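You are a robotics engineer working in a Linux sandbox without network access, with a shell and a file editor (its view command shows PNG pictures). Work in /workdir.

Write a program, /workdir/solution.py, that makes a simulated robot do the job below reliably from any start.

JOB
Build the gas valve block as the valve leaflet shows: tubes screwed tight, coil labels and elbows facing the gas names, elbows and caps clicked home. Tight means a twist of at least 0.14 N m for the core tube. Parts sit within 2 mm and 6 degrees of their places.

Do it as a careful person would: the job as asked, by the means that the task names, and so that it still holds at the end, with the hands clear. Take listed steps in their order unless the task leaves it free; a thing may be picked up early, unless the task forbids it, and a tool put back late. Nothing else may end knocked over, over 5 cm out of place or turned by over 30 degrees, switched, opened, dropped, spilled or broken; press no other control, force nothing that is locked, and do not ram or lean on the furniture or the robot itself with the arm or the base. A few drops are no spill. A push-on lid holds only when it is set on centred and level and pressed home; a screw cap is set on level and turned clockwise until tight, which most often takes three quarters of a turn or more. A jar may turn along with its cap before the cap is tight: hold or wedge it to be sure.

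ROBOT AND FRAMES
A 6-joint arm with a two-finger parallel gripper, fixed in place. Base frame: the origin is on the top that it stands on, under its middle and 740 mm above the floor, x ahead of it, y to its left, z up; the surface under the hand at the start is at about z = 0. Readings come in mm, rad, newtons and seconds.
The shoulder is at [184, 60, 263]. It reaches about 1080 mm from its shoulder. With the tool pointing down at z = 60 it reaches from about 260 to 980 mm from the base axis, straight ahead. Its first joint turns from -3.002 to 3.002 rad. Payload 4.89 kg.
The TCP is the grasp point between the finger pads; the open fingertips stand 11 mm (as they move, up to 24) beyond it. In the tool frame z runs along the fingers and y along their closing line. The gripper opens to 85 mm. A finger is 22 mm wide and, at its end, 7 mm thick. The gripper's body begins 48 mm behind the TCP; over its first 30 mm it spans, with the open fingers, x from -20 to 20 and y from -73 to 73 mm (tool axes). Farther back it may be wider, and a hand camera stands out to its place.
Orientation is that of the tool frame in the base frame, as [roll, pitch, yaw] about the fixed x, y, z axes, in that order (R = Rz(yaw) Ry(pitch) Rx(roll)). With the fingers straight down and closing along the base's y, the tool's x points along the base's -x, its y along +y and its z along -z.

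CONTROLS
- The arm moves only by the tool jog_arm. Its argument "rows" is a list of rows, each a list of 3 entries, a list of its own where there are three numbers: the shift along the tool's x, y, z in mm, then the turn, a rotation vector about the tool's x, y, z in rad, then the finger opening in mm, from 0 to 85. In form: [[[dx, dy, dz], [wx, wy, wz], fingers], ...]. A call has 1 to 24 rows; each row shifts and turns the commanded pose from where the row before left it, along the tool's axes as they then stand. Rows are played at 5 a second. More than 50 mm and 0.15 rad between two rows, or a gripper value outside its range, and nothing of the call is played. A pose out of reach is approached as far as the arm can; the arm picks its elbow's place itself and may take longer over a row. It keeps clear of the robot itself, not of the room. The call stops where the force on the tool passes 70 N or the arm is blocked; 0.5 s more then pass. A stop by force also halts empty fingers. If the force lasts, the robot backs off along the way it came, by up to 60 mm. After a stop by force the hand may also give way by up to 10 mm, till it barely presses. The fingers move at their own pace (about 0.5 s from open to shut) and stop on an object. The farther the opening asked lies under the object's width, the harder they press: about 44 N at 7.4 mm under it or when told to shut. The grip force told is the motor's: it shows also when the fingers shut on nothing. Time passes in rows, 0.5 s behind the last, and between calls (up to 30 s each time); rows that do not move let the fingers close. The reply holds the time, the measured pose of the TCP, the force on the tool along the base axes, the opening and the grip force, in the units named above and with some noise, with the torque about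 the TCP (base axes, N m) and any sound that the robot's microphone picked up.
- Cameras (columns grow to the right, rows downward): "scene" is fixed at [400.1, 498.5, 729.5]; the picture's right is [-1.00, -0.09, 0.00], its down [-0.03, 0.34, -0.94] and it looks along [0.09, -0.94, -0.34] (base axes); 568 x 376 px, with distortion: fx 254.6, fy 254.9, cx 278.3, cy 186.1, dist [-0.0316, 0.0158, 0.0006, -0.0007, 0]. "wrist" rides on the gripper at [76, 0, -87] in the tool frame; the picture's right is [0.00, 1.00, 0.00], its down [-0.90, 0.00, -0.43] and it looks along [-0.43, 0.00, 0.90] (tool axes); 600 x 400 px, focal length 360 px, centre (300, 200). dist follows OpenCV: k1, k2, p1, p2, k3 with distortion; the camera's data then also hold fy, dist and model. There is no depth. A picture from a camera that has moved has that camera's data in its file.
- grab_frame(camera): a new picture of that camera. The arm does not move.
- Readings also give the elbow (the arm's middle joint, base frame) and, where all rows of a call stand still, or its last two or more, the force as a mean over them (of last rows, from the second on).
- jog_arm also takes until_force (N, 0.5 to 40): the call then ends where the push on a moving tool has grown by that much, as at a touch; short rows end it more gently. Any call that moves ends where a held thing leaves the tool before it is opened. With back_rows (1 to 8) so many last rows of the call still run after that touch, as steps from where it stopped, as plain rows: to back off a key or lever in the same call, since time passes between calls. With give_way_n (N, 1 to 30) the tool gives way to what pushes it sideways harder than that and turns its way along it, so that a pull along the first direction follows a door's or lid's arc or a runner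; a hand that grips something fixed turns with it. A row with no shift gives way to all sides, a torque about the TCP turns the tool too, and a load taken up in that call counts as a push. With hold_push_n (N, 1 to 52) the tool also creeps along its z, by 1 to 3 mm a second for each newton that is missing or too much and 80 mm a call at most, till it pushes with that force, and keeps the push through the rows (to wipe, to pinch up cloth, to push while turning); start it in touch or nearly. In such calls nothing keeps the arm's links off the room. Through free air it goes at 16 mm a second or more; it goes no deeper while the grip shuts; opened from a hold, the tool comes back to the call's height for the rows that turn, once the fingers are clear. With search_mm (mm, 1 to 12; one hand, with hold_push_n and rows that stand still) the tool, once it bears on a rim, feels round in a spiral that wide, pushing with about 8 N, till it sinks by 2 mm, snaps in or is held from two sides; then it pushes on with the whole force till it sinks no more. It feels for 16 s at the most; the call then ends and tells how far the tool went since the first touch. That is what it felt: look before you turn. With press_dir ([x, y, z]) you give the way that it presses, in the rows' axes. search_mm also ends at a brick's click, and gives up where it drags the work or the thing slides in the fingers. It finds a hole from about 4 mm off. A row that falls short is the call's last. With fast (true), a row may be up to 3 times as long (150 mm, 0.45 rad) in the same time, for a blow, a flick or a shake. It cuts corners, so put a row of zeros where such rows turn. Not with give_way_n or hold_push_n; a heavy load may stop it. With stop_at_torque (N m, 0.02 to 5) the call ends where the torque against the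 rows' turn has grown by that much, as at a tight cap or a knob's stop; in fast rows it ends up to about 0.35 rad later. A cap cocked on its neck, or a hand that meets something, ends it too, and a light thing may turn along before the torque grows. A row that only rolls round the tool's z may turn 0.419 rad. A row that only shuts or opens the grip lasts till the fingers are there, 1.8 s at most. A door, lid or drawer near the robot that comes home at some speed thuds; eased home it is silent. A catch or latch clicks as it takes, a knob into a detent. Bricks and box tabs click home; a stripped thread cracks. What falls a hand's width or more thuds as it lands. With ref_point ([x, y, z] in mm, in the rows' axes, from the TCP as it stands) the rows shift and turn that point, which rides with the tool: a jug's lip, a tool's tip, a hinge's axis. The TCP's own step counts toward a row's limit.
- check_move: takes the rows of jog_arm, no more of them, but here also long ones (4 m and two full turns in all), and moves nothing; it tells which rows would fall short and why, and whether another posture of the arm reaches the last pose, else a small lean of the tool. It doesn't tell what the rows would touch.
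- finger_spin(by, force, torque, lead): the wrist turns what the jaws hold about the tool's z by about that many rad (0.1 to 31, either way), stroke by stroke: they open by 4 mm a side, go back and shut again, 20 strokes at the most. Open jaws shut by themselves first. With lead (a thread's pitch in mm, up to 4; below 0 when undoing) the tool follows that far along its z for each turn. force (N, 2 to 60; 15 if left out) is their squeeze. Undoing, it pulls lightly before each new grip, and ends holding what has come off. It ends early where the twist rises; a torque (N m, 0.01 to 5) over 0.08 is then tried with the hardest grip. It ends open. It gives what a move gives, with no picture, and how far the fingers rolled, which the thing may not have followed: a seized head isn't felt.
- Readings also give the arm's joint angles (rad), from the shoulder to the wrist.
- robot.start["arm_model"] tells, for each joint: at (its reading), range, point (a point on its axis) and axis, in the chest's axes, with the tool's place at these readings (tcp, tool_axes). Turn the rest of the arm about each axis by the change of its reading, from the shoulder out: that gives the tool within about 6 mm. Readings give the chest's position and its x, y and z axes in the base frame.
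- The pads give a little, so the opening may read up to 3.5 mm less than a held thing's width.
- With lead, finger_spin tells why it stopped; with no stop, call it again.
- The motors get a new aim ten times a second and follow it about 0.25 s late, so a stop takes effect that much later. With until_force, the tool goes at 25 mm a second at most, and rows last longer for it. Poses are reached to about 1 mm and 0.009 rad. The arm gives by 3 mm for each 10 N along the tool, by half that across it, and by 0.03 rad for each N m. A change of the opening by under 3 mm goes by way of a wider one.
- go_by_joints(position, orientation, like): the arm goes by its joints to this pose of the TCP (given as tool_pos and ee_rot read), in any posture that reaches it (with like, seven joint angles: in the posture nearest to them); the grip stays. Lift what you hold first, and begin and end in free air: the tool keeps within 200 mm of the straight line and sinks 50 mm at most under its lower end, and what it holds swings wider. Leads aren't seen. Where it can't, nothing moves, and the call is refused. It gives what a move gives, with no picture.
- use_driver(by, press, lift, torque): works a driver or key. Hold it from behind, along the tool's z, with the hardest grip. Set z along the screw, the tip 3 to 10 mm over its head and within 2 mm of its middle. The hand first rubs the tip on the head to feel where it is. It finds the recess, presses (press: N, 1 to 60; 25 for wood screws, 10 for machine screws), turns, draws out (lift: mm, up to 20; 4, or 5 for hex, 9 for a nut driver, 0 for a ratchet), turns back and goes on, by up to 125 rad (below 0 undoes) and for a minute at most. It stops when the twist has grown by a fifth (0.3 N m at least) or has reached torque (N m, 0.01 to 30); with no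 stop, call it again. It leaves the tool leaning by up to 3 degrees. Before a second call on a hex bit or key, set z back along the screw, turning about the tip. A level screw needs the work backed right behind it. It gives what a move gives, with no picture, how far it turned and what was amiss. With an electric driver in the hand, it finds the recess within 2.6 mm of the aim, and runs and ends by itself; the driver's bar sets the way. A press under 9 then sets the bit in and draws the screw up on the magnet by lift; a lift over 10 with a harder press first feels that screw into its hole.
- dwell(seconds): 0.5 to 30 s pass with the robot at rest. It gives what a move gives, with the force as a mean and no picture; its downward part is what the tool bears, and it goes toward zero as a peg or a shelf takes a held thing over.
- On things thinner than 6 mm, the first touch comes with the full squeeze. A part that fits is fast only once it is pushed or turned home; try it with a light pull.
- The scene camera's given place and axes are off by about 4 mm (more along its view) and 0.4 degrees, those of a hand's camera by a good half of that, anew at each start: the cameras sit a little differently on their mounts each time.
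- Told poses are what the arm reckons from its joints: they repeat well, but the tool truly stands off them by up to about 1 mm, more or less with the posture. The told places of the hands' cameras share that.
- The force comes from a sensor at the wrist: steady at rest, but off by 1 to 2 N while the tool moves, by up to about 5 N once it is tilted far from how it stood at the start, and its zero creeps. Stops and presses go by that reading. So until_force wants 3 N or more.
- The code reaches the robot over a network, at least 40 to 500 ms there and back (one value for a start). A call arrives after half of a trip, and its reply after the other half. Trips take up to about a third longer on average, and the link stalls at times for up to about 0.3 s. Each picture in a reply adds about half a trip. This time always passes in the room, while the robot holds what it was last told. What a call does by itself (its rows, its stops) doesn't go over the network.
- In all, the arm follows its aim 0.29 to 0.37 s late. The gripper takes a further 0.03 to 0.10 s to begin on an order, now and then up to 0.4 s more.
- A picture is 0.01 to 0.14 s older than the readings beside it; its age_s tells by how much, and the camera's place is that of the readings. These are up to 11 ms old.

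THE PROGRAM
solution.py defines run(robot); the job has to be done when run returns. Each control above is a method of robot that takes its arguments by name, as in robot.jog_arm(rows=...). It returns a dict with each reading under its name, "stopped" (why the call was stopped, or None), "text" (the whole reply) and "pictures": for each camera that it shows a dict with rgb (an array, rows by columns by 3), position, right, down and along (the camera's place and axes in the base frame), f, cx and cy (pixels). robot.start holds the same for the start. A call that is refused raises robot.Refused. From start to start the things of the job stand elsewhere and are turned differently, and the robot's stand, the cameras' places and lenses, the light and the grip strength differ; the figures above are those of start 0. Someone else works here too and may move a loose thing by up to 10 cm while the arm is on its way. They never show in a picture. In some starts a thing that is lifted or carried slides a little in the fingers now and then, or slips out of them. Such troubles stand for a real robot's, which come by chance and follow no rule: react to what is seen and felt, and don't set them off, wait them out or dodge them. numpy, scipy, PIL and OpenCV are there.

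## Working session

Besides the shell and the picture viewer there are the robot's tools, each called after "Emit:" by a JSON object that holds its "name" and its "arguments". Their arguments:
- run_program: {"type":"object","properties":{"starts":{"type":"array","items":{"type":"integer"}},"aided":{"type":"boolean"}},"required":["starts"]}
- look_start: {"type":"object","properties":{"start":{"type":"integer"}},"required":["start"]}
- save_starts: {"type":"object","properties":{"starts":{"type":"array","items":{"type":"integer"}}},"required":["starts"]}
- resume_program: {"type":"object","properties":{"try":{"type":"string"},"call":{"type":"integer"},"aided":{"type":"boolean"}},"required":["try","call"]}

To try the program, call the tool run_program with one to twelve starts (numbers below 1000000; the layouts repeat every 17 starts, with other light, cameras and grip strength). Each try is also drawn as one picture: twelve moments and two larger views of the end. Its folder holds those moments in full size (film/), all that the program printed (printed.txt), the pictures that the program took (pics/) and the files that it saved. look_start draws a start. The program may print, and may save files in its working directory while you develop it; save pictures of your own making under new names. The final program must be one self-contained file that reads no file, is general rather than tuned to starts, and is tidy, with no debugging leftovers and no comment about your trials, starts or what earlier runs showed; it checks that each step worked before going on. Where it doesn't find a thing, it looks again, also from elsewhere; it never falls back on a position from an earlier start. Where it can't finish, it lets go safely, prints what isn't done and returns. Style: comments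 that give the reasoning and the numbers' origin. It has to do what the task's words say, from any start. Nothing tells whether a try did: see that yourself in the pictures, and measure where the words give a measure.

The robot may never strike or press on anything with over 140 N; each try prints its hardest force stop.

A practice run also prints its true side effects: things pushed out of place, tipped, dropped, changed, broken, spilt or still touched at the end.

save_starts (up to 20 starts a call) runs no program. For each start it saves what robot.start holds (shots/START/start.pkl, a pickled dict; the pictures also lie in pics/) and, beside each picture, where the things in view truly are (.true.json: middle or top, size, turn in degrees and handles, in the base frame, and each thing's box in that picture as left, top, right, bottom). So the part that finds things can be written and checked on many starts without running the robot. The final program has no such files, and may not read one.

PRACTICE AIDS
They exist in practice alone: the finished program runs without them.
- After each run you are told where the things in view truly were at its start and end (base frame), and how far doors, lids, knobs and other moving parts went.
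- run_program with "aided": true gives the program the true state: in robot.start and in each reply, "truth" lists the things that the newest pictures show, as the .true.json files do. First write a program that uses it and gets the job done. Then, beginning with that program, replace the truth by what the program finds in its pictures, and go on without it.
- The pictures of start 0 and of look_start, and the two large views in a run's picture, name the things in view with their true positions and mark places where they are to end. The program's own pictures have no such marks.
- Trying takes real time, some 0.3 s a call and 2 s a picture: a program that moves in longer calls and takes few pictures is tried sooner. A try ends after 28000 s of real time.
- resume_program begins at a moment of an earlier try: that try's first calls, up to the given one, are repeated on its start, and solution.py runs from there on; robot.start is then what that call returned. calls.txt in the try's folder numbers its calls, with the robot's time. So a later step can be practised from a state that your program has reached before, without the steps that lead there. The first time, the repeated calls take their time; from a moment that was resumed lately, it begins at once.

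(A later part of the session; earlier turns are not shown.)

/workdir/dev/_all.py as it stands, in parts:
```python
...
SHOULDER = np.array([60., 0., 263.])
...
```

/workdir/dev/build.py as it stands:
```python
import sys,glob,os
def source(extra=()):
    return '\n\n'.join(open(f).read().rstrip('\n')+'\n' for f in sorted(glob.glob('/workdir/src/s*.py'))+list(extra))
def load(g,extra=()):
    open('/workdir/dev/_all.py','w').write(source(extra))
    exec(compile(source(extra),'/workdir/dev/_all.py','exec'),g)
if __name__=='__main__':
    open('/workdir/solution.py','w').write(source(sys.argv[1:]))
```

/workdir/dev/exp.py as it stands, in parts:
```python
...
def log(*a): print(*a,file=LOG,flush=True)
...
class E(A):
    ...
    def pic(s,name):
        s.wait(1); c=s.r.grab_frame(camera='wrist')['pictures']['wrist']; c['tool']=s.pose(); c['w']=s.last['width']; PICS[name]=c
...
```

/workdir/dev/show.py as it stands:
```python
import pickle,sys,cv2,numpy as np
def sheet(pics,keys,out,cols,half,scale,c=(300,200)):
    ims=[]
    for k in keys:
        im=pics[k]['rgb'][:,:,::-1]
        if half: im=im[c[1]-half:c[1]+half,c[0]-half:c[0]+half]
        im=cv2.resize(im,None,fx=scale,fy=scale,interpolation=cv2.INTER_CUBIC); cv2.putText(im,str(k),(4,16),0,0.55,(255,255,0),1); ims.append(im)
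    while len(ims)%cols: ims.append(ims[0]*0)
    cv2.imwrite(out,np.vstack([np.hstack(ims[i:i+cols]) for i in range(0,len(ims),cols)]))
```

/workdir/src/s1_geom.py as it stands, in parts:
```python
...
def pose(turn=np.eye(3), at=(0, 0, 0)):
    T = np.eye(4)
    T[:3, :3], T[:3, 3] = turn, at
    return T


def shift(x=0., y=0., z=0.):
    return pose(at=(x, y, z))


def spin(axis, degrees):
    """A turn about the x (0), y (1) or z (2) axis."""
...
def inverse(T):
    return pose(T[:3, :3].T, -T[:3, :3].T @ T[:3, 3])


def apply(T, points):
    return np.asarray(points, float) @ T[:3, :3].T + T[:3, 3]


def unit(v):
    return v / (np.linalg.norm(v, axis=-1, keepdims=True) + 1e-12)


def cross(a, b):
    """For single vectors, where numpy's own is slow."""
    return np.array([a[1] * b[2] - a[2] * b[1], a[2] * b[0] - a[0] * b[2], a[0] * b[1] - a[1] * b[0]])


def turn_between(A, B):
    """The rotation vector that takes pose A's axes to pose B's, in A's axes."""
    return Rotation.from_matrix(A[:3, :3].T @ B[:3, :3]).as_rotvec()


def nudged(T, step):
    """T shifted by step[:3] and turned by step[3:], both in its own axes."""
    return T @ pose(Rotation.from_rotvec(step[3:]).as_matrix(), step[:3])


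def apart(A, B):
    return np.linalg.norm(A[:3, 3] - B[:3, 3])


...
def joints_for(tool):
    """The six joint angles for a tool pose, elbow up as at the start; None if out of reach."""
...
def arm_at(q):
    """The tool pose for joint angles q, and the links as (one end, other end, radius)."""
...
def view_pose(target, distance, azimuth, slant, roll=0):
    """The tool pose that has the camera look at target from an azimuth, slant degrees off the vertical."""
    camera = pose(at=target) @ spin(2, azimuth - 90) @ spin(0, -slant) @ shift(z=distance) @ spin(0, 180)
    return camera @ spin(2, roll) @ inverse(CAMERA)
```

View /workdir/v/a.png

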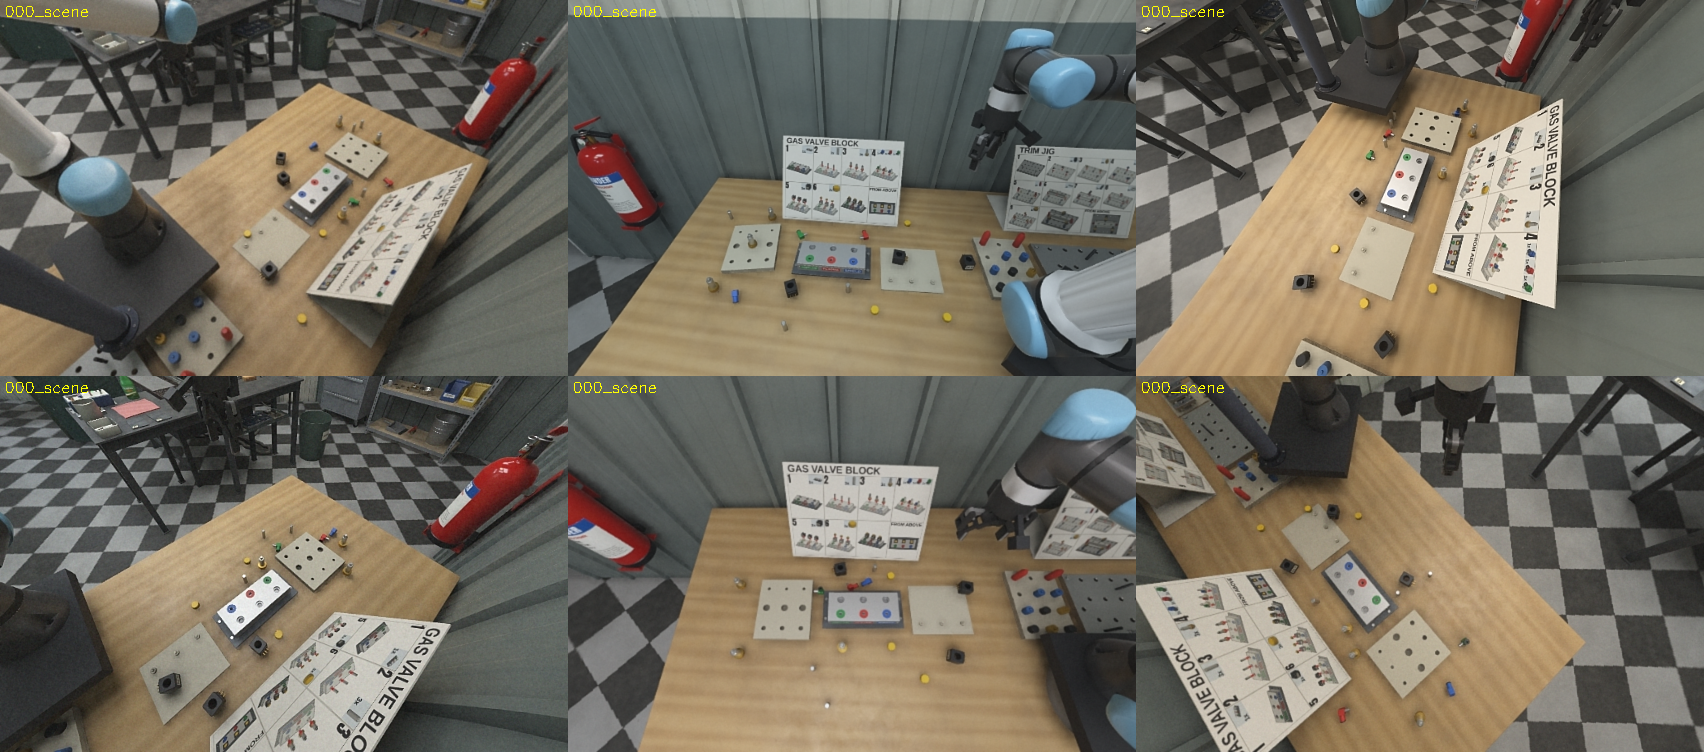

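```bash
cd /workdir/src && cat > s2_shapes.py <<'EOF'
# ---------------------------------------------------------------------------------------------
# Solids. A shape is a tuple of them; it serves both to find a thing in pictures and to keep clear of it.
# ---------------------------------------------------------------------------------------------

class Box:
    def __init__(self, low, high, colour='', bevel=0.):
        self.low, self.high = np.array(low, float), np.array(high, float)
        self.middle, self.half = (self.low + self.high) / 2, (self.high - self.low) / 2
        self.colour, self.bevel = colour, bevel

    def distance(self, points):
        out = np.abs(points - self.middle) - (self.half - self.bevel)
        return np.linalg.norm(np.maximum(out, 0), axis=-1) + np.minimum(out.max(-1), 0) - self.bevel

    def surface(self, step):
        grid = np.stack(np.meshgrid(*[np.linspace(-1, 1, 2 + int(2 * h / step)) for h in self.half]), -1)
        grid = grid.reshape(-1, 3)
        return self.middle + self.half * grid[np.abs(grid).max(1) == 1]

    def edges(self, eye, step):
        """Points on the edges and the edges' directions."""
        points, ways = [], []
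        for k, a, b in itertools.product(range(3), (-1, 1), (-1, 1)):
            way, corner = np.eye(3)[k], np.roll([0, a, b], k)
            core = self.middle + corner * (self.half - self.bevel)
            # A rounded edge shows its outline where one face is seen, and its crest where both are.
            out = unit(cross(way, eye - core))
            out *= np.sign(out @ corner)
            if (out * corner).min() < 0:
                out = unit(corner)
            count = max(2, int(2 * self.half[k] / step))
            along = ((np.arange(count) + .5) / count * 2 - 1) * (self.half[k] - 1.5 * self.bevel)
            points.append(core + self.bevel * out + np.outer(along, way))
            ways.append(np.tile(way, (count, 1)))
        return np.vstack(points), np.vstack(ways)


class Round:
    """A cylinder along the x (0), y (1) or z (2) axis, with chamfered ends."""

    def __init__(self, radius, start, end, colour='', chamfers=(0, 0), at=(0, 0, 0), axis=2):
        self.radius, self.start, self.end, self.colour, self.chamfers = radius, start, end, colour, chamfers
        self.at = np.array(at, float)
        self.a, self.u, self.v = np.roll(np.eye(3), -axis, 0)
        self.low = self.at + start * self.a - radius * (self.u + self.v)
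        self.high = self.at + end * self.a + radius * (self.u + self.v)
        self.rings = {(radius, start + chamfers[0]), (radius, end - chamfers[1]),
                      (radius - chamfers[0], start), (radius - chamfers[1], end)}

    def distance(self, points):
        local = points - self.at
        z, out = local @ self.a, np.hypot(local @ self.u, local @ self.v) - self.radius
        beyond = np.maximum(self.start - z, z - self.end)
        plain = np.hypot(np.maximum(out, 0), np.maximum(beyond, 0)) + np.minimum(np.maximum(out, beyond), 0)
        slope = out + np.maximum(self.start + self.chamfers[0] - z, z - self.end + self.chamfers[1])
        return np.maximum(plain, slope * np.sqrt(.5))

    def ring(self, radius, z, step):
        angles = np.linspace(0, 2 * np.pi, max(8, int(2 * np.pi * radius / step)), endpoint=False)[:, None]
        cos, sin = np.cos(angles), np.sin(angles)
        return self.at + z * self.a + radius * (cos * self.u + sin * self.v), cos * self.v - sin * self.u

    def surface(self, step):
        heights = np.linspace(self.start, self.end, 2 + int((self.end - self.start) / step))
        rings = [(self.radius, z) for z in heights]
        rings += itertools.product(np.arange(self.radius - step, 0, -step), (self.start, self.end))
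        return np.vstack([self.ring(radius, z, step)[0] for radius, z in rings])

    def edges(self, eye, step):
        """Points on the rims and on the outline as seen from eye, and the edges' directions."""
        points, ways = map(list, zip(*[self.ring(radius, z, step) for radius, z in sorted(self.rings)]))
        x, y = (eye - self.at) @ self.u, (eye - self.at) @ self.v
        start, length = self.start + self.chamfers[0], self.end - self.start - sum(self.chamfers)
        if np.hypot(x, y) > self.radius and length > 1:
            count = max(1, int(length / step))
            line = self.at + np.outer(start + length * (np.arange(count) + .5) / count, self.a)
            for angle in np.arctan2(y, x) + np.array([-1, 1]) * np.arccos(self.radius / np.hypot(x, y)):
                points.append(line + self.radius * (np.cos(angle) * self.u + np.sin(angle) * self.v))
                ways.append(np.tile(self.a, (count, 1)))
        return np.vstack(points), np.vstack(ways)


class Tent:
    """A leaflet card that leans back from its foot at y = 0; all behind its face counts as solid."""
    LEAN = np.radians(27)

    def __init__(self, left, right):
        self.low, self.high = np.array([left, 0., 0.]), np.array([right, 200., 267.])
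        self.box = Box(self.low, self.high)

    def distance(self, points):
        return np.maximum(self.box.distance(points), points @ [0, -np.cos(self.LEAN), np.sin(self.LEAN)])


def distance_to(shape, points):
    return np.min([solid.distance(points) for solid in shape], 0)


@lru_cache(None)
def surface_of(shape, step=4.):
    points = np.vstack([solid.surface(step) for solid in shape])
    return points[distance_to(shape, points) > -.5]


def fingertip(opening):
    """How far the fingertips stand beyond the TCP: they swing on 57.5 mm links, from 11 mm when open."""
    return np.sqrt(57.5 ** 2 - (opening / 2 - 5.7) ** 2) - 33


PAD_HALF = 11.  # half a finger's width
HAND_BODY = (Box((-20, -73, -105), (20, 73, -48)), Round(40, -150, -78), Box((-56, -20, -128), (-30, 20, -88)),
             Box((54, -22, -112), (98, 22, -65)), Box((30, -10, -135), (80, 10, -95)))


@lru_cache(None)
def finger_shape(opening):
    """Pad, finger back and links of both fingers, as measured in pictures of the gripper."""
    y, tip = opening / 2, fingertip(opening)
    boxes = (((-PAD_HALF, y, tip - 38), (PAD_HALF, y + 7.5, tip)), ((-9, y, tip - 40), (9, y + 15, tip - 10)),
             ((-20, y, tip - 60), (20, y + 31, tip - 36)), ((-20, y, -50), (20, (y + 104) / 2, tip - 52)))
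    return tuple(Box((a[0], min(s * a[1], s * b[1]), a[2]), (b[0], max(s * a[1], s * b[1]), b[2]))
                 for a, b in boxes for s in (-1, 1))


@lru_cache(None)
def hand_points(opening):
    fingers = finger_shape(opening)
    return np.vstack([surface_of(fingers[:4], 4.), surface_of(fingers[4:], 8.), surface_of(HAND_BODY, 10.)])


class Body:
    """A shape at a pose."""

    def __init__(self, shape, at):
        self.shape, self.pose = shape, at
        low, high = np.min([s.low for s in shape], 0), np.max([s.high for s in shape], 0)
        self.hull = Box(low, high)

    def local(self, points):
        return (points - self.pose[:3, 3]) @ self.pose[:3, :3]

    def distance(self, points):
        return distance_to(self.shape, self.local(points))

    def gap(self, points, radii, enough):
        """The least distance to balls of these radii, or enough if it is more."""
        local = self.local(points)
        near = (np.abs(local - self.hull.middle) - self.hull.half).max(1) - radii < enough
        return min(enough, (distance_to(self.shape, local[near]) - radii[near]).min()) if near.any() else enough
EOF
cat > /workdir/dev/survey_exp.py <<'EOF'
import pickle
class Picture:
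    def __init__(s,c):
        s.rgb=c['rgb']; s.p=np.array(c['position']); s.R=np.c_[c['right'],c['down'],c['along']]; s.f=np.array([c['f'],c.get('fy',c['f'])]); s.c=np.array([c['cx'],c['cy']])-.5; s.dist=c.get('dist'); s.model=c.get('model')
    def project(s,X):
        Y=(X-s.p)@s.R; z=np.where(Y[...,2:]>5,Y[...,2:],1e-3); n=Y[...,:2]/z
        if s.dist is not None:
            r2=np.minimum((n*n).sum(-1,keepdims=True),4); n=n*(1+s.dist[0]*r2+s.dist[1]*r2*r2)
        return np.clip(n*s.f+s.c,-1e4,1e4)
def find_block(pic,cell=4.):
    xs,ys=np.arange(-700,1100,cell),np.arange(-1000,1000,cell); X,Y=np.meshgrid(xs,ys)
    L=np.log(pic.rgb.astype(np.float32)+15)
    opp=np.dstack([L[...,k]-np.delete(L,k,2).max(2) for k in (1,0,2)])
    uv=pic.project(np.dstack([X,Y,X*0+43])).astype(np.float32)
    top=cv2.GaussianBlur(cv2.remap(opp,uv[...,0],uv[...,1],cv2.INTER_LINEAR),(0,0),4/cell)
    best=np.full(X.shape,-9.,np.float32); turn=np.zeros(X.shape)
    def at(k,d):
        return cv2.warpAffine(top[...,k],np.float32([[1,0,-d[0]/cell],[0,1,-d[1]/cell]]),X.shape[::-1])
    for a in np.radians(np.arange(0,360,4)):
        u=np.array([np.cos(a),np.sin(a)]); v=np.array([-u[1],u[0]])
        sc=np.min([at(k,u*66*(k-1))-np.max([at(k,u*66*(k-1)+o).clip(0) for o in (u*33,-u*33,v*30)],0) for k in range(3)],0)
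        m=sc>best; best[m]=sc[m]; turn[m]=a
    j=np.unravel_index(best.argmax(),best.shape); a=turn[j]
    return shift(X[j]-22*np.sin(a),Y[j]+22*np.cos(a))@spin(2,np.degrees(a))
class World:
    def __init__(s): s.bodies=[]; s.own=[Body((Round(85,0,335,at=(60,0,0)),Box((-170,-130,0),(190,130,45))),pose())]
    def clearance(s,tool,opening,enough=25.):
        q=joints_for(tool)
        if q is None: return -99
        hand=apply(tool,hand_points(opening)); links=arm_at(q)[1]
        balls=np.vstack([np.c_[np.linspace(a,b,8),np.full(8,r)] for a,b,r in links])
        P=np.vstack([hand,balls[:,:3]]); r=np.r_[np.zeros(len(hand)),balls[:,3]]
        g=min(enough,(P[:,2]-r).min())
        for b in s.bodies: g=b.gap(P,r,g)
        for b in s.own: g=b.gap(hand,r[:len(hand)],g)
        return g
def joint_path(stops):
    qs=[joints_for(T) for T in stops]
    if any(q is None for q in qs): return None
    out=[]
    for a,b,A,B in zip(qs,qs[1:],stops,stops[1:]):
        n=int(max(1,apart(A,B)/48,np.abs(b-a).max()/.15))
        while True:
            P=[arm_at(a+(b-a)*i/n)[0] for i in range(n+1)]
            if all(apart(u,v)<48 and np.linalg.norm(turn_between(u,v))<.145 for u,v in zip(P,P[1:])): break
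            n+=1+n//6
        out+=P[1:]
    return out
def rows_of(start,poses,w):
    return [[(inverse(a)@b)[:3,3].tolist(),turn_between(a,b).tolist(),float(w)] for a,b in zip([start]+poses,poses)]
def tool_of(r): return pose(Rotation.from_euler('xyz',r['ee_rot']).as_matrix(),r['tool_pos'])
def lifted(T,h):
    for pull in (0,60,120,200,300,-60,-120):
        L=T.copy(); L[2,3]=max(h,T[2,3]); L[:2,3]-=pull*unit(T[:2,3]-SHOULDER[:2])
        if joints_for(L) is not None: return L
    return T
class Arm:
    def __init__(s,robot,world): s.robot=robot; s.world=world; s.last=robot.start; s.aim=tool_of(s.last); s.w=85
    def follow(s,P):
        for i in range(0,len(P),24):
            s.last=s.robot.jog_arm(rows=rows_of(s.aim,P[i:i+24],s.w)); s.aim=P[i:i+24][-1]
            if s.last['stopped']: print('STOP',s.last['stopped']); s.aim=tool_of(s.last); return False
        return True
    def travel(s,goal):
        need=min(20,s.world.clearance(s.aim,s.w)-2)
        for via in [[]]+[[lifted(s.aim,h),lifted(goal,h)] for h in (200,330,450)]:
            P=joint_path([s.aim]+via+[goal])
            if P and all(s.world.clearance(T,s.w)>=need for T in P):
                k=(len(P)+23)//24
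                r=s.robot.check_move(rows=rows_of(s.aim,P[::-k][::-1],s.w))
                if 'would fall short' in r: print('short',r['text'][-200:]); continue
                return s.follow(P+[P[-1]]*2)
        return False
def run(robot):
    out={'start':{k:v for k,v in robot.start.items()},'pics':[]}
    try:
        w=World(); a=Arm(robot,w)
        B=find_block(Picture(robot.start['pictures']['scene'])); out['block']=B
        w.bodies=[Body((Box((-600,-320,0),(1200,250,100)),),B),Body((Tent(-320,1000),),B@shift(y=130)),Body((Box((-2000,350,0),(2000,900,2000)),Box((-1100,150,0),(-700,400,500))),B)]
        up=a.aim.copy(); up[2,3]=max(up[2,3],360); n=int(apart(up,a.aim)/45)+1
        a.follow([pose(up[:3,:3],a.aim[:3,3]+(up-a.aim)[:3,3]*(i+1)/n) for i in range(n)])
        def shot(tag,cands):
            q0=joints_for(a.aim); ok=[]
            for c,T in cands:
                q=joints_for(T)
                if q is not None: ok.append((c+np.abs(q-q0).max()*.3,T))
            for c,T in sorted(ok,key=lambda t:t[0]):
                if w.clearance(T,85)>=24 and a.travel(T):
                    r=robot.grab_frame(camera='wrist'); p=r['pictures']['wrist']; p['tool']=tool_of(a.last); p['truth']=r.get('truth'); p['tag']=tag; out['pics'].append(p); return
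            print('no view',tag)
        for az in (-90,0,180,-45,-135):
            shot(f'cal{az}',[(abs(d)/20+abs(r)/60+abs(sl-25)/15,B@view_pose((0,0,43),240,az+d,sl,r)) for d in (0,20,-20) for r in (0,45,-45,90,-90,180) for sl in (25,12)])
        X=[-450,-270,-90,90,270,450]
        for x,y in [(x,110) for x in X]+[(x,-160) for x in X[::-1]]:
            shot(f's{x}_{y}',[(sl/12+(az!=-90)*(sl>0)*.3+abs(np.sin(np.radians(r+az+90)))*.5,B@view_pose((x,y,0),370,az,sl,r)) for az in (-90,0,90,180,-45,-135) for r in (0,90,-90,180) for sl in (0,12,25,40)])
        print('t',a.last['t'])
    finally:
        pickle.dump(out,open('survey.pkl','wb'))
EOF
cd /workdir && python dev/build.py dev/survey_exp.py && cat > dev/fake.py <<'EOF'
# dry run without the simulator
import sys,pickle,time,numpy as np
sys.path.insert(0,'/workdir'); import solution as S
class R:
    def __init__(s,n): s.start=pickle.load(open(f'/workdir/shots/{n}/start.pkl','rb')); s.T=S.tool_of(s.start); s.n=0
    def jog_arm(s,rows,**k):
        for d,w,f in rows:
            assert np.linalg.norm(d)<=50 and np.linalg.norm(w)<=.15
            s.T=S.nudged(s.T,np.r_[d,w]); s.n+=1
        return dict(tool_pos=s.T[:3,3],ee_rot=S.Rotation.from_matrix(s.T[:3,:3]).as_euler('xyz'),stopped=None,t=s.n/5)
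    def check_move(s,rows): return {}
    def grab_frame(s,camera): return {'pictures':{'wrist':{}}}
for n in range(17):
    t=time.time(); S.run(R(n)); print(n,round(time.time()-t,1))
EOF
cd v && python ../dev/fake.py
```

```text
t 36.8
0 1.3
t 35.0
1 1.3
t 36.4
2 1.3
t 36.4
3 1.2
t 38.2
4 1.3
t 38.6
5 1.3
t 35.6
6 1.4
t 36.6
7 1.3
t 37.4
8 1.3
t 36.2
9 1.4
t 38.4
10 1.3
t 41.2
11 1.3
t 37.0
12 1.3
t 36.8
13 1.2
t 36.8
14 1.2
t 36.4
15 1.2
t 37.6
16 1.1
```

Emit:
{"name": "run_program", "arguments": {"starts": [100,101,102,103,104,105], "aided": true}}

```text
start 100: the program ran to its end; ended at 54 s after 53 calls; force stops 0; side effects: none; picture: runs/010_start100/film.png
truly, at the start (base frame, mm): valve plunger middle [194.0, 664.0, 20.0], turned 0.0 degrees; valve coil middle [387.0, 250.0, 17.0], turned -69.0 degrees; valve plunger middle [125.0, 624.0, 20.0], turned -53.0 degrees; valve coil middle [143.0, 496.0, 17.0], turned -42.0 degrees; valve plunger middle [126.0, 735.0, 20.0], turned -5.0 degrees; valve coil middle [227.0, 200.0, 17.0], turned -92.0 degrees; core tube middle [189.0, 978.0, 30.0], turned -52.0 degrees; coil cap middle [412.0, 328.0, 6.0], turned -148.0 degrees; green hose elbow middle [115.0, 596.0, 8.0], turned 135.0 degrees; core tube middle [139.0, 882.0, 30.0], turned 55.0 degrees; coil cap middle [407.0, 500.0, 6.0], turned -114.0 degrees; red hose elbow middle [174.0, 681.0, 8.0], turned 119.0 degrees; core tube middle [390.0, 681.0, 30.0], turned 78.0 degrees; coil cap middle [191.0, 555.0, 6.0], turned -137.0 degrees; blue hose elbow middle [41.0, 708.0, 9.0], turned -139.0 degrees; coil rack middle [259.0, 351.0, 8.0], turned -90.0 degrees
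truly, at the end (base frame, mm): valve plunger middle [194.0, 664.0, 20.0], turned 0.0 degrees; valve coil middle [387.0, 250.0, 17.0], turned -69.0 degrees; valve plunger middle [125.0, 624.0, 20.0], turned -53.0 degrees; valve coil middle [143.0, 496.0, 17.0], turned -42.0 degrees; valve plunger middle [126.0, 735.0, 20.0], turned -5.0 degrees; valve coil middle [227.0, 200.0, 17.0], turned -92.0 degrees; core tube middle [189.0, 978.0, 30.0], turned -52.0 degrees; coil cap middle [412.0, 328.0, 6.0], turned -148.0 degrees; green hose elbow middle [115.0, 596.0, 8.0], turned 135.0 degrees; core tube middle [139.0, 882.0, 30.0], turned 55.0 degrees; coil cap middle [407.0, 500.0, 6.0], turned -114.0 degrees; red hose elbow middle [174.0, 681.0, 8.0], turned 119.0 degrees; core tube middle [390.0, 681.0, 30.0], turned 78.0 degrees; coil cap middle [191.0, 555.0, 6.0], turned -137.0 degrees; blue hose elbow middle [41.0, 708.0, 9.0], turned -139.0 degrees; plunger rack middle [284.0, 846.0, 10.0], turned -91.0 degrees
t 53.7

start 101: the program ran to its end; ended at 136 s after 245 calls; force stops 0; side effects: none; picture: runs/010_start101/film.png
truly, at the start (base frame, mm): valve plunger middle [433.0, -498.0, 20.0], turned 6.0 degrees; valve coil middle [368.0, -520.0, 17.0], turned -116.0 degrees; valve plunger middle [342.0, -562.0, 20.0], turned 23.0 degrees; valve coil middle [105.0, -318.0, 20.0], turned -180.0 degrees; valve plunger middle [98.0, -603.0, 20.0], turned -146.0 degrees; valve coil middle [-8.0, -501.0, 17.0], turned 66.0 degrees; core tube middle [429.0, -888.0, 30.0], turned 47.0 degrees; coil cap middle [186.0, -315.0, 6.0], turned 1.0 degrees; green hose elbow middle [541.0, -689.0, 16.0], turned -50.0 degrees; core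 tube middle [235.0, -741.0, 30.0], turned -28.0 degrees; coil cap middle [-131.0, -380.0, 6.0], turned 82.0 degrees; red hose elbow middle [226.0, -897.0, 8.0], turned -45.0 degrees; core tube middle [205.0, -674.0, 30.0], turned -78.0 degrees; coil cap middle [16.0, -303.0, 11.0], turned -124.0 degrees; blue hose elbow middle [509.0, -816.0, 9.0], turned -158.0 degrees; valve leaflet middle [14.0, -728.0, 133.0], turned 135.0 degrees
truly, at the end (base frame, mm): valve plunger middle [433.0, -498.0, 20.0], turned 6.0 degrees; valve coil middle [368.0, -520.0, 17.0], turned -116.0 degrees; valve plunger middle [342.0, -562.0, 20.0], turned 23.0 degrees; valve coil middle [105.0, -318.0, 20.0], turned -180.0 degrees; valve plunger middle [98.0, -603.0, 20.0], turned -146.0 degrees; valve coil middle [-8.0, -501.0, 17.0], turned 66.0 degrees; core tube middle [429.0, -888.0, 30.0], turned 47.0 degrees; coil cap middle [186.0, -315.0, 6.0], turned 1.0 degrees; green hose elbow middle [541.0, -689.0, 16.0], turned -50.0 degrees; core tube middle [235.0, -741.0, 30.0], turned -28.0 degrees; coil cap middle [-131.0, -380.0, 6.0], turned 82.0 degrees; red hose elbow middle [226.0, -897.0, 8.0], turned -45.0 degrees; core tube middle [205.0, -674.0, 30.0], turned -78.0 degrees; coil cap middle [16.0, -303.0, 11.0], turned -124.0 degrees; blue hose elbow middle [509.0, -816.0, 9.0], turned -158.0 degrees; plunger rack middle [386.0, -725.0, 10.0], turned 135.0 degrees
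e axes)
short 10: the arm would meet the robot's body; short by 7.0 mm and 0.087 rad; no clear posture reaches the last pose from here; it does with the tool turned by [0.157, 0.175, 0.105] rad about the base axes)
short 11: the arm would meet the robot's body; short by 7.0 mm and 0.087 rad; no clear posture reaches the last pose from here; it does with the tool turned by [0.157, 0.175, 0.105] rad about the base axes)
short 12: the arm would meet the robot's body; short by 6.0 mm and 0.087 rad; no clear posture reaches the last pose from here; it does with the tool turned by [0.157, 0.175, 0.105] rad about the base axes)
short 15: the arm would meet the robot's body; short by 6.0 mm and 0.087 rad; no clear posture reaches the last pose from here; it does with the tool turned by [0.157, 0.175, 0.105] rad about the base axes)
short 10: the arm would meet the robot's body; short by 7.0 mm and 0.087 rad; no clear posture reaches the last pose from here; it does with the tool turned by [0.157, 0.175, 0.105] rad about the base axes)
short 11: the arm would meet the robot's body; short by 7.0 mm and 0.087 rad; no clear posture reaches the last pose from here; it does with the tool turned by [0.157, 0.175, 0.105] rad about the base axes)
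short 12: the arm would meet the robot's body; short by 6.0 mm and 0.087 rad; no clear posture reaches the last pose from here; it does with the tool turned by [0.157, 0.175, 0.105] rad about the base axes)
short 15: the arm would meet the robot's body; short by 6.0 mm and 0.087 rad; no clear posture reaches the last pose from here; it does with the tool turned by [0.157, 0.175, 0.105] rad about the base axes)
short 10: the arm would meet the robot's body; short by 7.0 mm and 0.087 rad; no clear posture reaches the last pose from here; it does with the tool turned by [0.157, 0.175, 0.105] rad about the base axes)
short 11: the arm would meet the robot's body; short by 7.0 mm and 0.087 rad; no clear posture reaches the last pose from here; it does with the tool turned by [0.157, 0.175, 0.105] rad about the base axes)
short 12: the arm would meet the robot's body; short by 6.0 mm and 0.087 rad; no clear posture reaches the last pose from here; it does with the tool turned by [0.157, 0.175, 0.105] rad about the base axes)
short 15: the arm would meet the robot's body; short by 6.0 mm and 0.087 rad; no clear posture reaches the last pose from here; it does with the tool turned by [0.157, 0.175, 0.105] rad about the base axes)
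t 135.3

start 102: the program ran to its end; ended at 96 s after 77 calls; force stops 0; side effects: none; picture: runs/010_start102/film.png
truly, at the start (base frame, mm): valve plunger middle [592.0, -388.0, 20.0], turned -146.0 degrees; valve coil middle [207.0, -434.0, 17.0], turned -89.0 degrees; valve plunger middle [899.0, -345.0, 20.0], turned -48.0 degrees; valve coil middle [289.0, -306.0, 22.0], turned 153.0 degrees; valve plunger middle [763.0, -166.0, 20.0], turned -92.0 degrees; valve coil middle [236.0, -128.0, 17.0], turned 112.0 degrees; core tube middle [837.0, -384.0, 30.0], turned -62.0 degrees; coil cap middle [606.0, -161.0, 6.0], turned 40.0 degrees; green hose elbow middle [673.0, -436.0, 8.0], turned -26.0 degrees; core tube middle [715.0, -135.0, 12.0], turned -167.0 degrees; coil cap middle [396.0, -197.0, 6.0], turned 71.0 degrees; red hose elbow middle [861.0, -173.0, 9.0], turned 96.0 degrees; core tube middle [760.0, -443.0, 30.0], turned 77.0 degrees; coil cap middle [328.0, -251.0, 11.0], turned -81.0 degrees; blue hose elbow middle [673.0, -70.0, 8.0], turned 157.0 degrees; gas manifold middle [500.0, -290.0, 22.0], turned -180.0 degrees
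truly, at the end (base frame, mm): valve plunger middle [592.0, -388.0, 20.0], turned -146.0 degrees; valve coil middle [207.0, -434.0, 17.0], turned -89.0 degrees; valve plunger middle [899.0, -345.0, 20.0], turned -48.0 degrees; valve coil middle [289.0, -306.0, 22.0], turned 153.0 degrees; valve plunger middle [763.0, -166.0, 20.0], turned -92.0 degrees; valve coil middle [236.0, -128.0, 17.0], turned 112.0 degrees; core tube middle [837.0, -384.0, 30.0], turned -62.0 degrees; coil cap middle [606.0, -161.0, 6.0], turned 40.0 degrees; green hose elbow middle [673.0, -436.0, 8.0], turned -26.0 degrees; core tube middle [715.0, -135.0, 12.0], turned -167.0 degrees; coil cap middle [396.0, -197.0, 6.0], turned 71.0 degrees; red hose elbow middle [861.0, -173.0, 9.0], turned 96.0 degrees; core tube middle [760.0, -443.0, 30.0], turned 77.0 degrees; coil cap middle [328.0, -251.0, 11.0], turned -81.0 degrees; blue hose elbow middle [673.0, -70.0, 8.0], turned 157.0 degrees; plunger rack middle [735.0, -290.0, 10.0], turned -180.0 degrees
ody; short by 18.0 mm and 0.0 rad; another posture of the arm reaches the last pose)
short would fall short: row 8, 9, 10, 11, 12, 13 (row 8: the arm would meet the robot's body; short by 18.0 mm and 0.0 rad; another posture of the arm reaches the last pose)
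short would fall short: row 3, 4, 5, 6, 7, 8 (row 3: the arm would meet the robot's body; short by 15.0 mm and 0.0 rad; another posture of the arm reaches the last pose)
short would fall short: row 4, 5, 6, 7, 8, 9 (row 4: the arm would meet the robot's body; short by 15.0 mm and 0.0 rad; another posture of the arm reaches the last pose)
short would fall short: row 5, 6, 7, 8, 9, 10 (row 5: the arm would meet the robot's body; short by 18.0 mm and 0.0 rad; another posture of the arm reaches the last pose)
short would fall short: row 8, 9, 10, 11, 12, 13 (row 8: the arm would meet the robot's body; short by 18.0 mm and 0.0 rad; another posture of the arm reaches the last pose)
short w 4: the arm would meet the robot's body; short by 43.0 mm and 0.035 rad; no clear posture reaches the last pose from here; it does with the tool turned by [0.0, 0.209, 0.157] rad about the base axes)
short w 5: the arm would meet the robot's body; short by 43.0 mm and 0.035 rad; no clear posture reaches the last pose from here; it does with the tool turned by [0.0, 0.209, 0.157] rad about the base axes)
short (row 5: the arm would meet the robot's body; short by 5.0 mm and 0.0 rad; no clear posture reaches the last pose from here; it does with the tool turned by [0.0, 0.209, 0.157] rad about the base axes)
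short (row 8: the arm would meet the robot's body; short by 7.0 mm and 0.0 rad; no clear posture reaches the last pose from here; it does with the tool turned by [0.0, 0.209, 0.157] rad about the base axes)
short would fall short: row 3, 4, 5, 6, 7, 8 (row 3: the arm would meet the robot's body; short by 35.0 mm and 0.017 rad; no clear posture reaches the last pose from here)
short would fall short: row 4, 5, 6, 7, 8, 9 (row 4: the arm would meet the robot's body; short by 35.0 mm and 0.017 rad; no clear posture reaches the last pose from here)
short would fall short: row 5, 6, 7, 8, 9, 10, 11, 12 (row 5: the arm would meet the robot's body; short by 35.0 mm and 0.017 rad; no clear posture reaches the last pose from here)
short would fall short: row 8, 9, 10, 11, 12, 13, 14, 15, 16, 17, 18 (row 8: the arm would meet the robot's body; short by 35.0 mm and 0.017 rad; no clear posture reaches the last pose from here)
t 94.7

start 103: the program ran to its end; ended at 56 s after 53 calls; force stops 0; side effects: none; picture: runs/010_start103/film.png
truly, at the start (base frame, mm): valve plunger middle [448.0, 857.0, 20.0], turned -64.0 degrees; valve coil middle [118.0, 427.0, 17.0], turned 63.0 degrees; valve plunger middle [385.0, 819.0, 20.0], turned -49.0 degrees; valve coil middle [410.0, 329.0, 17.0], turned 102.0 degrees; valve plunger middle [183.0, 583.0, 20.0], turned -96.0 degrees; valve coil middle [181.0, 501.0, 17.0], turned -141.0 degrees; core tube middle [383.0, 604.0, 30.0], turned 3.0 degrees; coil cap middle [341.0, 136.0, 6.0], turned 179.0 degrees; green hose elbow middle [426.0, 944.0, 8.0], turned -16.0 degrees; core tube middle [153.0, 648.0, 30.0], turned -132.0 degrees; coil cap middle [406.0, 269.0, 6.0], turned 130.0 degrees;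 red hose elbow middle [448.0, 734.0, 8.0], turned 67.0 degrees; core tube middle [412.0, 699.0, 30.0], turned 23.0 degrees; coil cap middle [151.0, 242.0, 6.0], turned -62.0 degrees; blue hose elbow middle [262.0, 892.0, 9.0], turned -47.0 degrees; gas manifold middle [290.0, 550.0, 22.0], turned -90.0 degrees
truly, at the end (base frame, mm): valve plunger middle [448.0, 857.0, 20.0], turned -64.0 degrees; valve coil middle [118.0, 427.0, 17.0], turned 63.0 degrees; valve plunger middle [385.0, 819.0, 20.0], turned -49.0 degrees; valve coil middle [410.0, 329.0, 17.0], turned 102.0 degrees; valve plunger middle [183.0, 583.0, 20.0], turned -96.0 degrees; valve coil middle [181.0, 501.0, 17.0], turned -141.0 degrees; core tube middle [383.0, 604.0, 30.0], turned 3.0 degrees; coil cap middle [341.0, 136.0, 6.0], turned 179.0 degrees; green hose elbow middle [426.0, 944.0, 8.0], turned -16.0 degrees; core tube middle [153.0, 648.0, 30.0], turned -132.0 degrees; coil cap middle [406.0, 269.0, 6.0], turned 130.0 degrees; red hose elbow middle [448.0, 734.0, 8.0], turned 67.0 degrees; core tube middle [412.0, 699.0, 30.0], turned 23.0 degrees; coil cap middle [151.0, 242.0, 6.0], turned -62.0 degrees; blue hose elbow middle [262.0, 892.0, 9.0], turned -47.0 degrees; plunger rack middle [253.0, 779.0, 10.0], turned -93.0 degrees
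t 55.5

start 104: the program ran to its end; ended at 52 s after 53 calls; force stops 0; side effects: none; picture: runs/010_start104/film.png
truly, at the start (base frame, mm): valve plunger middle [914.0, -178.0, 20.0], turned 9.0 degrees; valve coil middle [340.0, -312.0, 21.0], turned 14.0 degrees; valve plunger middle [631.0, -102.0, 20.0], turned 174.0 degrees; valve coil middle [332.0, -455.0, 17.0], turned -135.0 degrees; valve plunger middle [553.0, -328.0, 20.0], turned -158.0 degrees; valve coil middle [431.0, -83.0, 17.0], turned 2.0 degrees; core tube middle [808.0, -130.0, 30.0], turned -81.0 degrees; coil cap middle [316.0, -242.0, 11.0], turned 63.0 degrees; green hose elbow middle [844.0, -349.0, 8.0], turned 165.0 degrees; core tube middle [853.0, -92.0, 30.0], turned -100.0 degrees; red hose elbow middle [600.0, -121.0, 8.0], turned 58.0 degrees; core tube middle [760.0, -113.0, 30.0], turned 162.0 degrees; coil cap middle [370.0, -104.0, 6.0], turned -21.0 degrees; blue hose elbow middle [912.0, -250.0, 9.0], turned 79.0 degrees; valve leaflet middle [653.0, -506.0, 133.0], turned -178.0 degrees; gas manifold middle [550.0, -240.0, 22.0], turned -180.0 degrees
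truly, at the end (base frame, mm): valve plunger middle [914.0, -178.0, 20.0], turned 9.0 degrees; valve coil middle [340.0, -312.0, 21.0], turned 14.0 degrees; valve plunger middle [631.0, -102.0, 20.0], turned 174.0 degrees; valve plunger middle [553.0, -328.0, 20.0], turned -158.0 degrees; valve coil middle [431.0, -83.0, 17.0], turned 2.0 degrees; core tube middle [808.0, -130.0, 30.0], turned -81.0 degrees; coil cap middle [316.0, -242.0, 11.0], turned 63.0 degrees; green hose elbow middle [844.0, -349.0, 8.0], turned 165.0 degrees; core tube middle [853.0, -92.0, 30.0], turned -100.0 degrees; coil cap middle [174.0, -141.0, 6.0], turned -167.0 degrees; red hose elbow middle [600.0, -121.0, 8.0], turned 58.0 degrees; core tube middle [760.0, -113.0, 30.0], turned 162.0 degrees; coil cap middle [370.0, -104.0, 6.0], turned -21.0 degrees; blue hose elbow middle [912.0, -250.0, 9.0], turned 79.0 degrees; plunger rack middle [785.0, -240.0, 10.0], turned -180.0 degrees
t 52.2

start 105: the program ran to its end; ended at 66 s after 53 calls; force stops 0; side effects: none; picture: runs/010_start105/film.png
truly, at the start (base frame, mm): valve plunger middle [901.0, -154.0, 20.0], turned -67.0 degrees; valve coil middle [234.0, -301.0, 22.0], turned 85.0 degrees; valve plunger middle [944.0, -165.0, 20.0], turned 56.0 degrees; valve coil middle [582.0, -42.0, 17.0], turned -61.0 degrees; valve plunger middle [638.0, -354.0, 20.0], turned 80.0 degrees; valve coil middle [509.0, -121.0, 17.0], turned 169.0 degrees; core tube middle [901.0, -262.0, 30.0], turned -113.0 degrees; coil cap middle [208.0, -439.0, 6.0], turned -140.0 degrees; green hose elbow middle [588.0, -348.0, 8.0], turned 99.0 degrees; core tube middle [521.0, -348.0, 30.0], turned -158.0 degrees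; coil cap middle [281.0, -174.0, 11.0], turned -84.0 degrees; red hose elbow middle [739.0, -389.0, 8.0], turned 94.0 degrees; core tube middle [888.0, -93.0, 30.0], turned -156.0 degrees; coil cap middle [434.0, -338.0, 6.0], turned 99.0 degrees; blue hose elbow middle [714.0, -95.0, 9.0], turned -123.0 degrees; coil rack middle [315.0, -240.0, 8.0], turned 180.0 degrees
truly, at the end (base frame, mm): valve plunger middle [901.0, -154.0, 20.0], turned -67.0 degrees; valve coil middle [234.0, -301.0, 22.0], turned 85.0 degrees; valve plunger middle [944.0, -165.0, 20.0], turned 56.0 degrees; valve coil middle [582.0, -42.0, 17.0], turned -61.0 degrees; valve plunger middle [638.0, -354.0, 20.0], turned 80.0 degrees; valve coil middle [509.0, -121.0, 17.0], turned 169.0 degrees; core tube middle [901.0, -262.0, 30.0], turned -113.0 degrees; coil cap middle [208.0, -439.0, 6.0], turned -140.0 degrees; green hose elbow middle [588.0, -348.0, 8.0], turned 99.0 degrees; core tube middle [521.0, -348.0, 30.0], turned -158.0 degrees; coil cap middle [281.0, -174.0, 11.0], turned -84.0 degrees; red hose elbow middle [739.0, -389.0, 8.0], turned 94.0 degrees; core tube middle [888.0, -93.0, 30.0], turned -156.0 degrees; coil cap middle [434.0, -338.0, 6.0], turned 99.0 degrees; blue hose elbow middle [714.0, -95.0, 9.0], turned -123.0 degrees; plunger rack middle [785.0, -240.0, 10.0], turned -180.0 degrees
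t 65.7
```

```bash
cd /workdir/dev && cat > sv.py <<'EOF'
import sys,pickle,glob,cv2,numpy as np
from show import sheet
def survey(n): return pickle.load(open(glob.glob(f'/workdir/runs/*_start{n}/survey.pkl')[-1],'rb'))
if __name__=='__main__':
    d=survey(int(sys.argv[1])); P={p['tag']:p for p in d['pics']}
    sheet(P,[k for k in P if k[0]=='s'],'../v/a.png',3,0,1)
EOF
python sv.py 102; ls -la --time-style=full-iso ../runs/010_start10*/survey.pkl
```

```text
-rw-r--r-- 1 agent agent 13654290 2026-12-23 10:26:48.296488795 +0000 ../runs/010_start100/survey.pkl
-rw-r--r-- 1 agent agent 13654302 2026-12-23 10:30:07.184497183 +0000 ../runs/010_start101/survey.pkl
-rw-r--r-- 1 agent agent 13654291 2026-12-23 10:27:45.692491216 +0000 ../runs/010_start102/survey.pkl
-rw-r--r-- 1 agent agent 13654290 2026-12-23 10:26:54.732489066 +0000 ../runs/010_start103/survey.pkl
-rw-r--r-- 1 agent agent 13654192 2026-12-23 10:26:50.736488898 +0000 ../runs/010_start104/survey.pkl
-rw-r--r-- 1 agent agent 13654291 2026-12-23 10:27:34.108490727 +0000 ../runs/010_start105/survey.pkl
```

View /workdir/v/a.png

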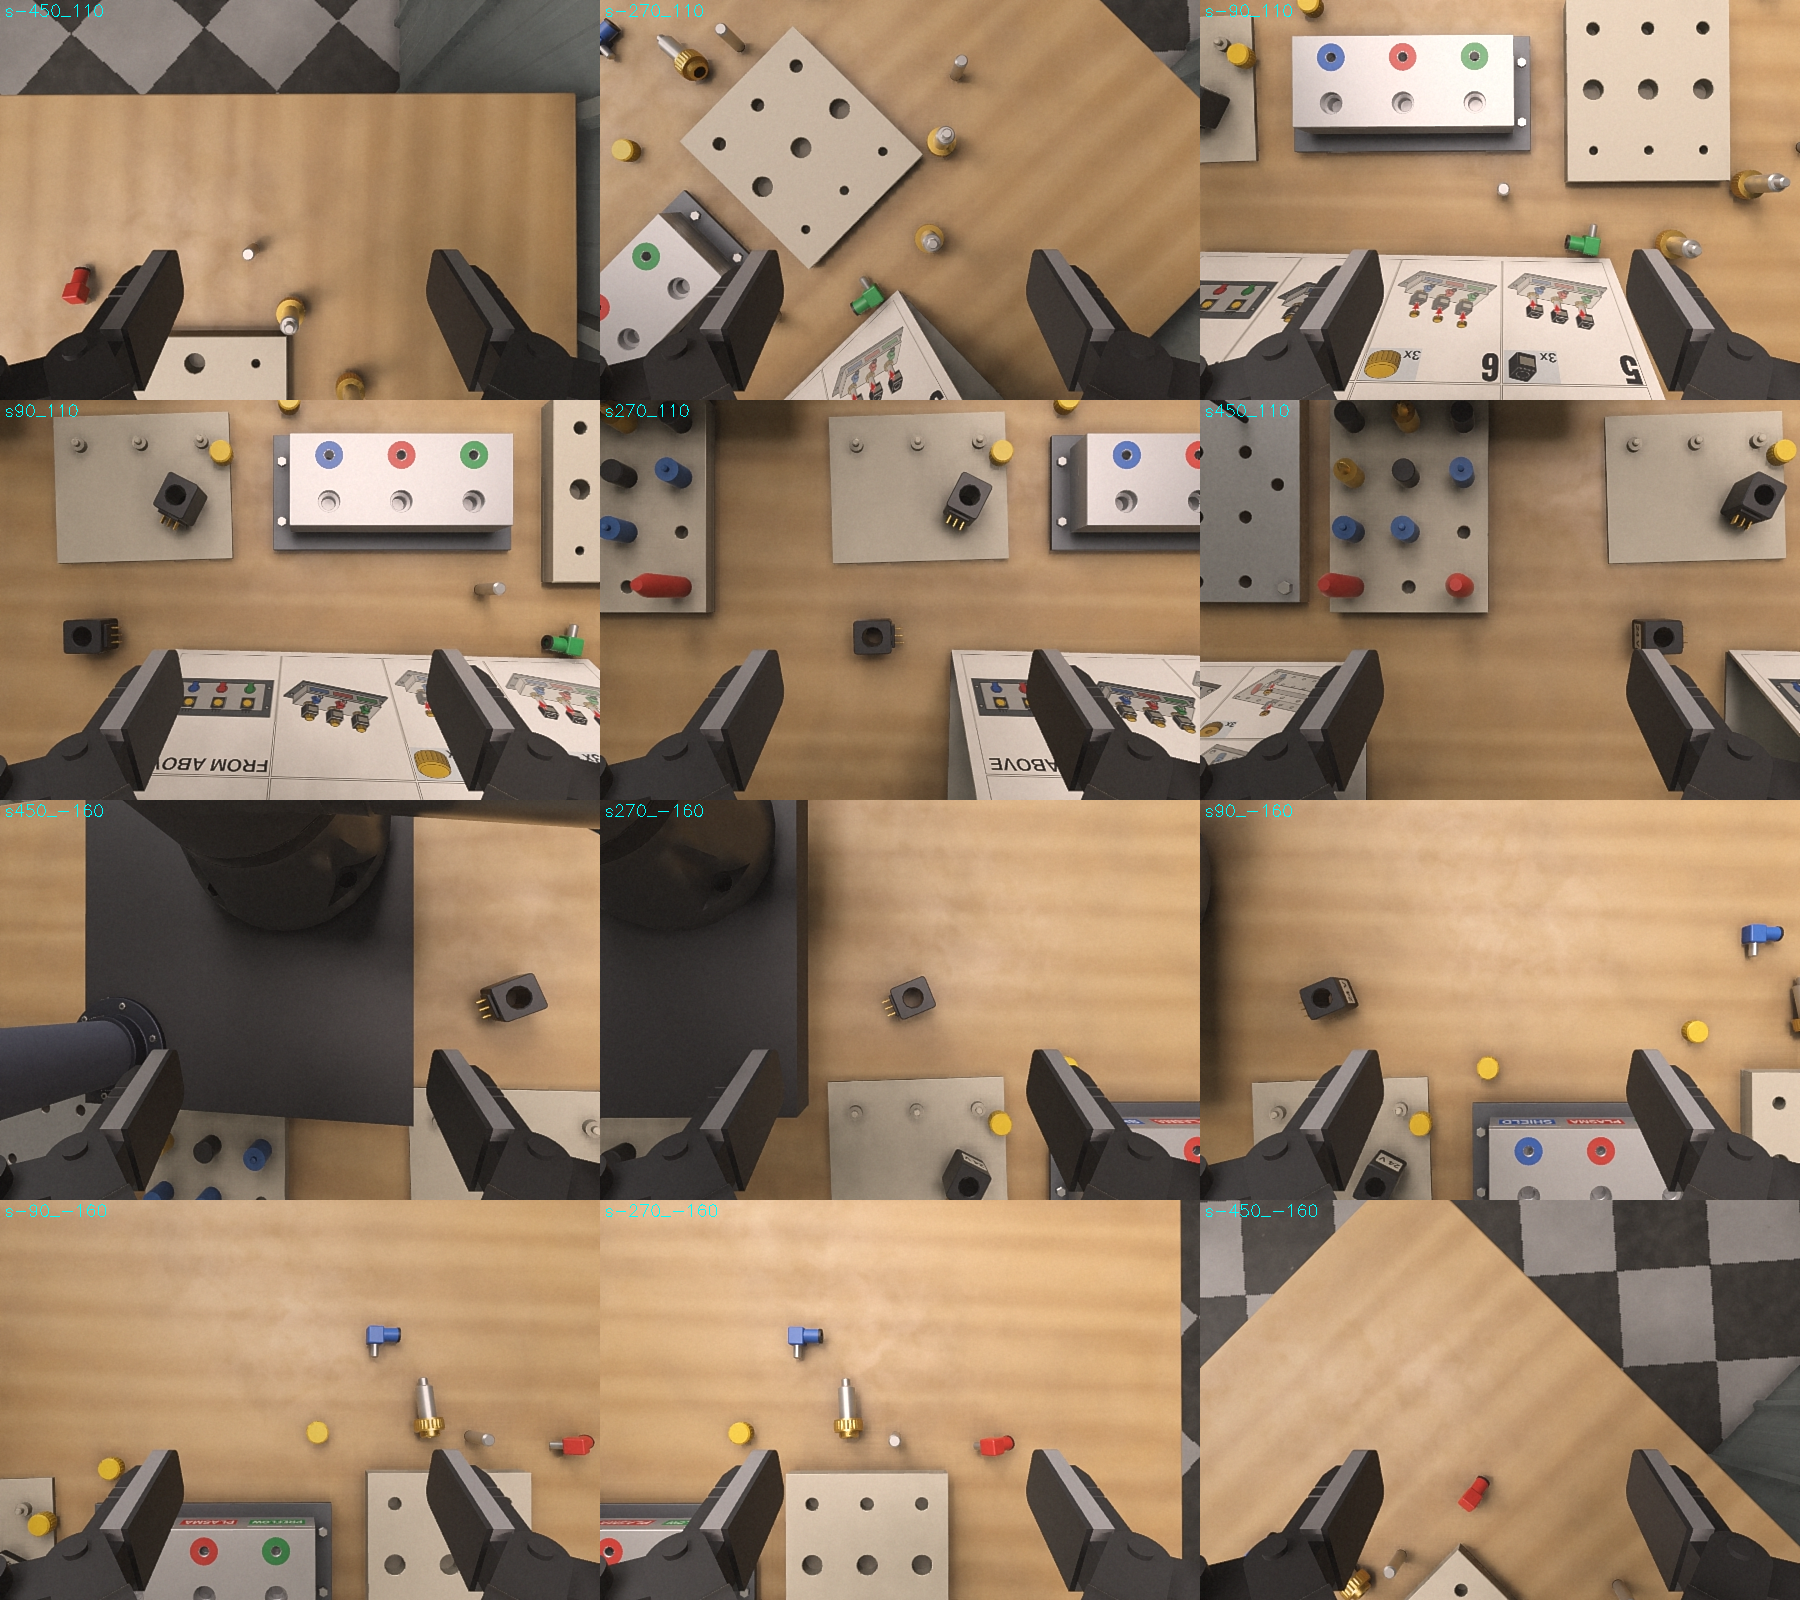

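```bash
cd /workdir && cat > dev/self_exp.py <<'EOF'
def run(robot):
    import re
    rng=np.random.default_rng(int(abs(robot.start['tool_pos'][0])*10)); out=[]; T0=tool_of(robot.start)
    while len(out)<110:
        r,az=rng.uniform(150,520),rng.uniform(-2.5,2.5)
        T=shift(60+r*np.cos(az),r*np.sin(az),rng.choice([30,60,120,200,300]))@spin(2,rng.uniform(0,360))@spin(0,rng.uniform(0,60)*rng.uniform(.3,1))@spin(2,rng.uniform(0,360))@spin(0,180)
        if joints_for(T) is None: continue
        q=joints_for(T); q[1:]=[.2,1.6,1.8,1.57,0]; V=arm_at(q)[0]
        q0=joints_for(T0); q1=joints_for(T)
        qs=[q0+(q-q0)*t for t in np.linspace(0,1,9)[1:]]+[q+(q1-q)*t for t in 1-np.linspace(1,0,17)[1:]**1.4]
        try: t=robot.check_move(rows=rows_of(T0,[arm_at(k)[0] for k in qs],85))
        except robot.Refused as e: continue
        out.append((np.array(qs),t['text']))
    pickle.dump(out,open('self.pkl','wb'))
EOF
python dev/build.py dev/survey_exp.py dev/self_exp.py
```

```text
(no output)
```

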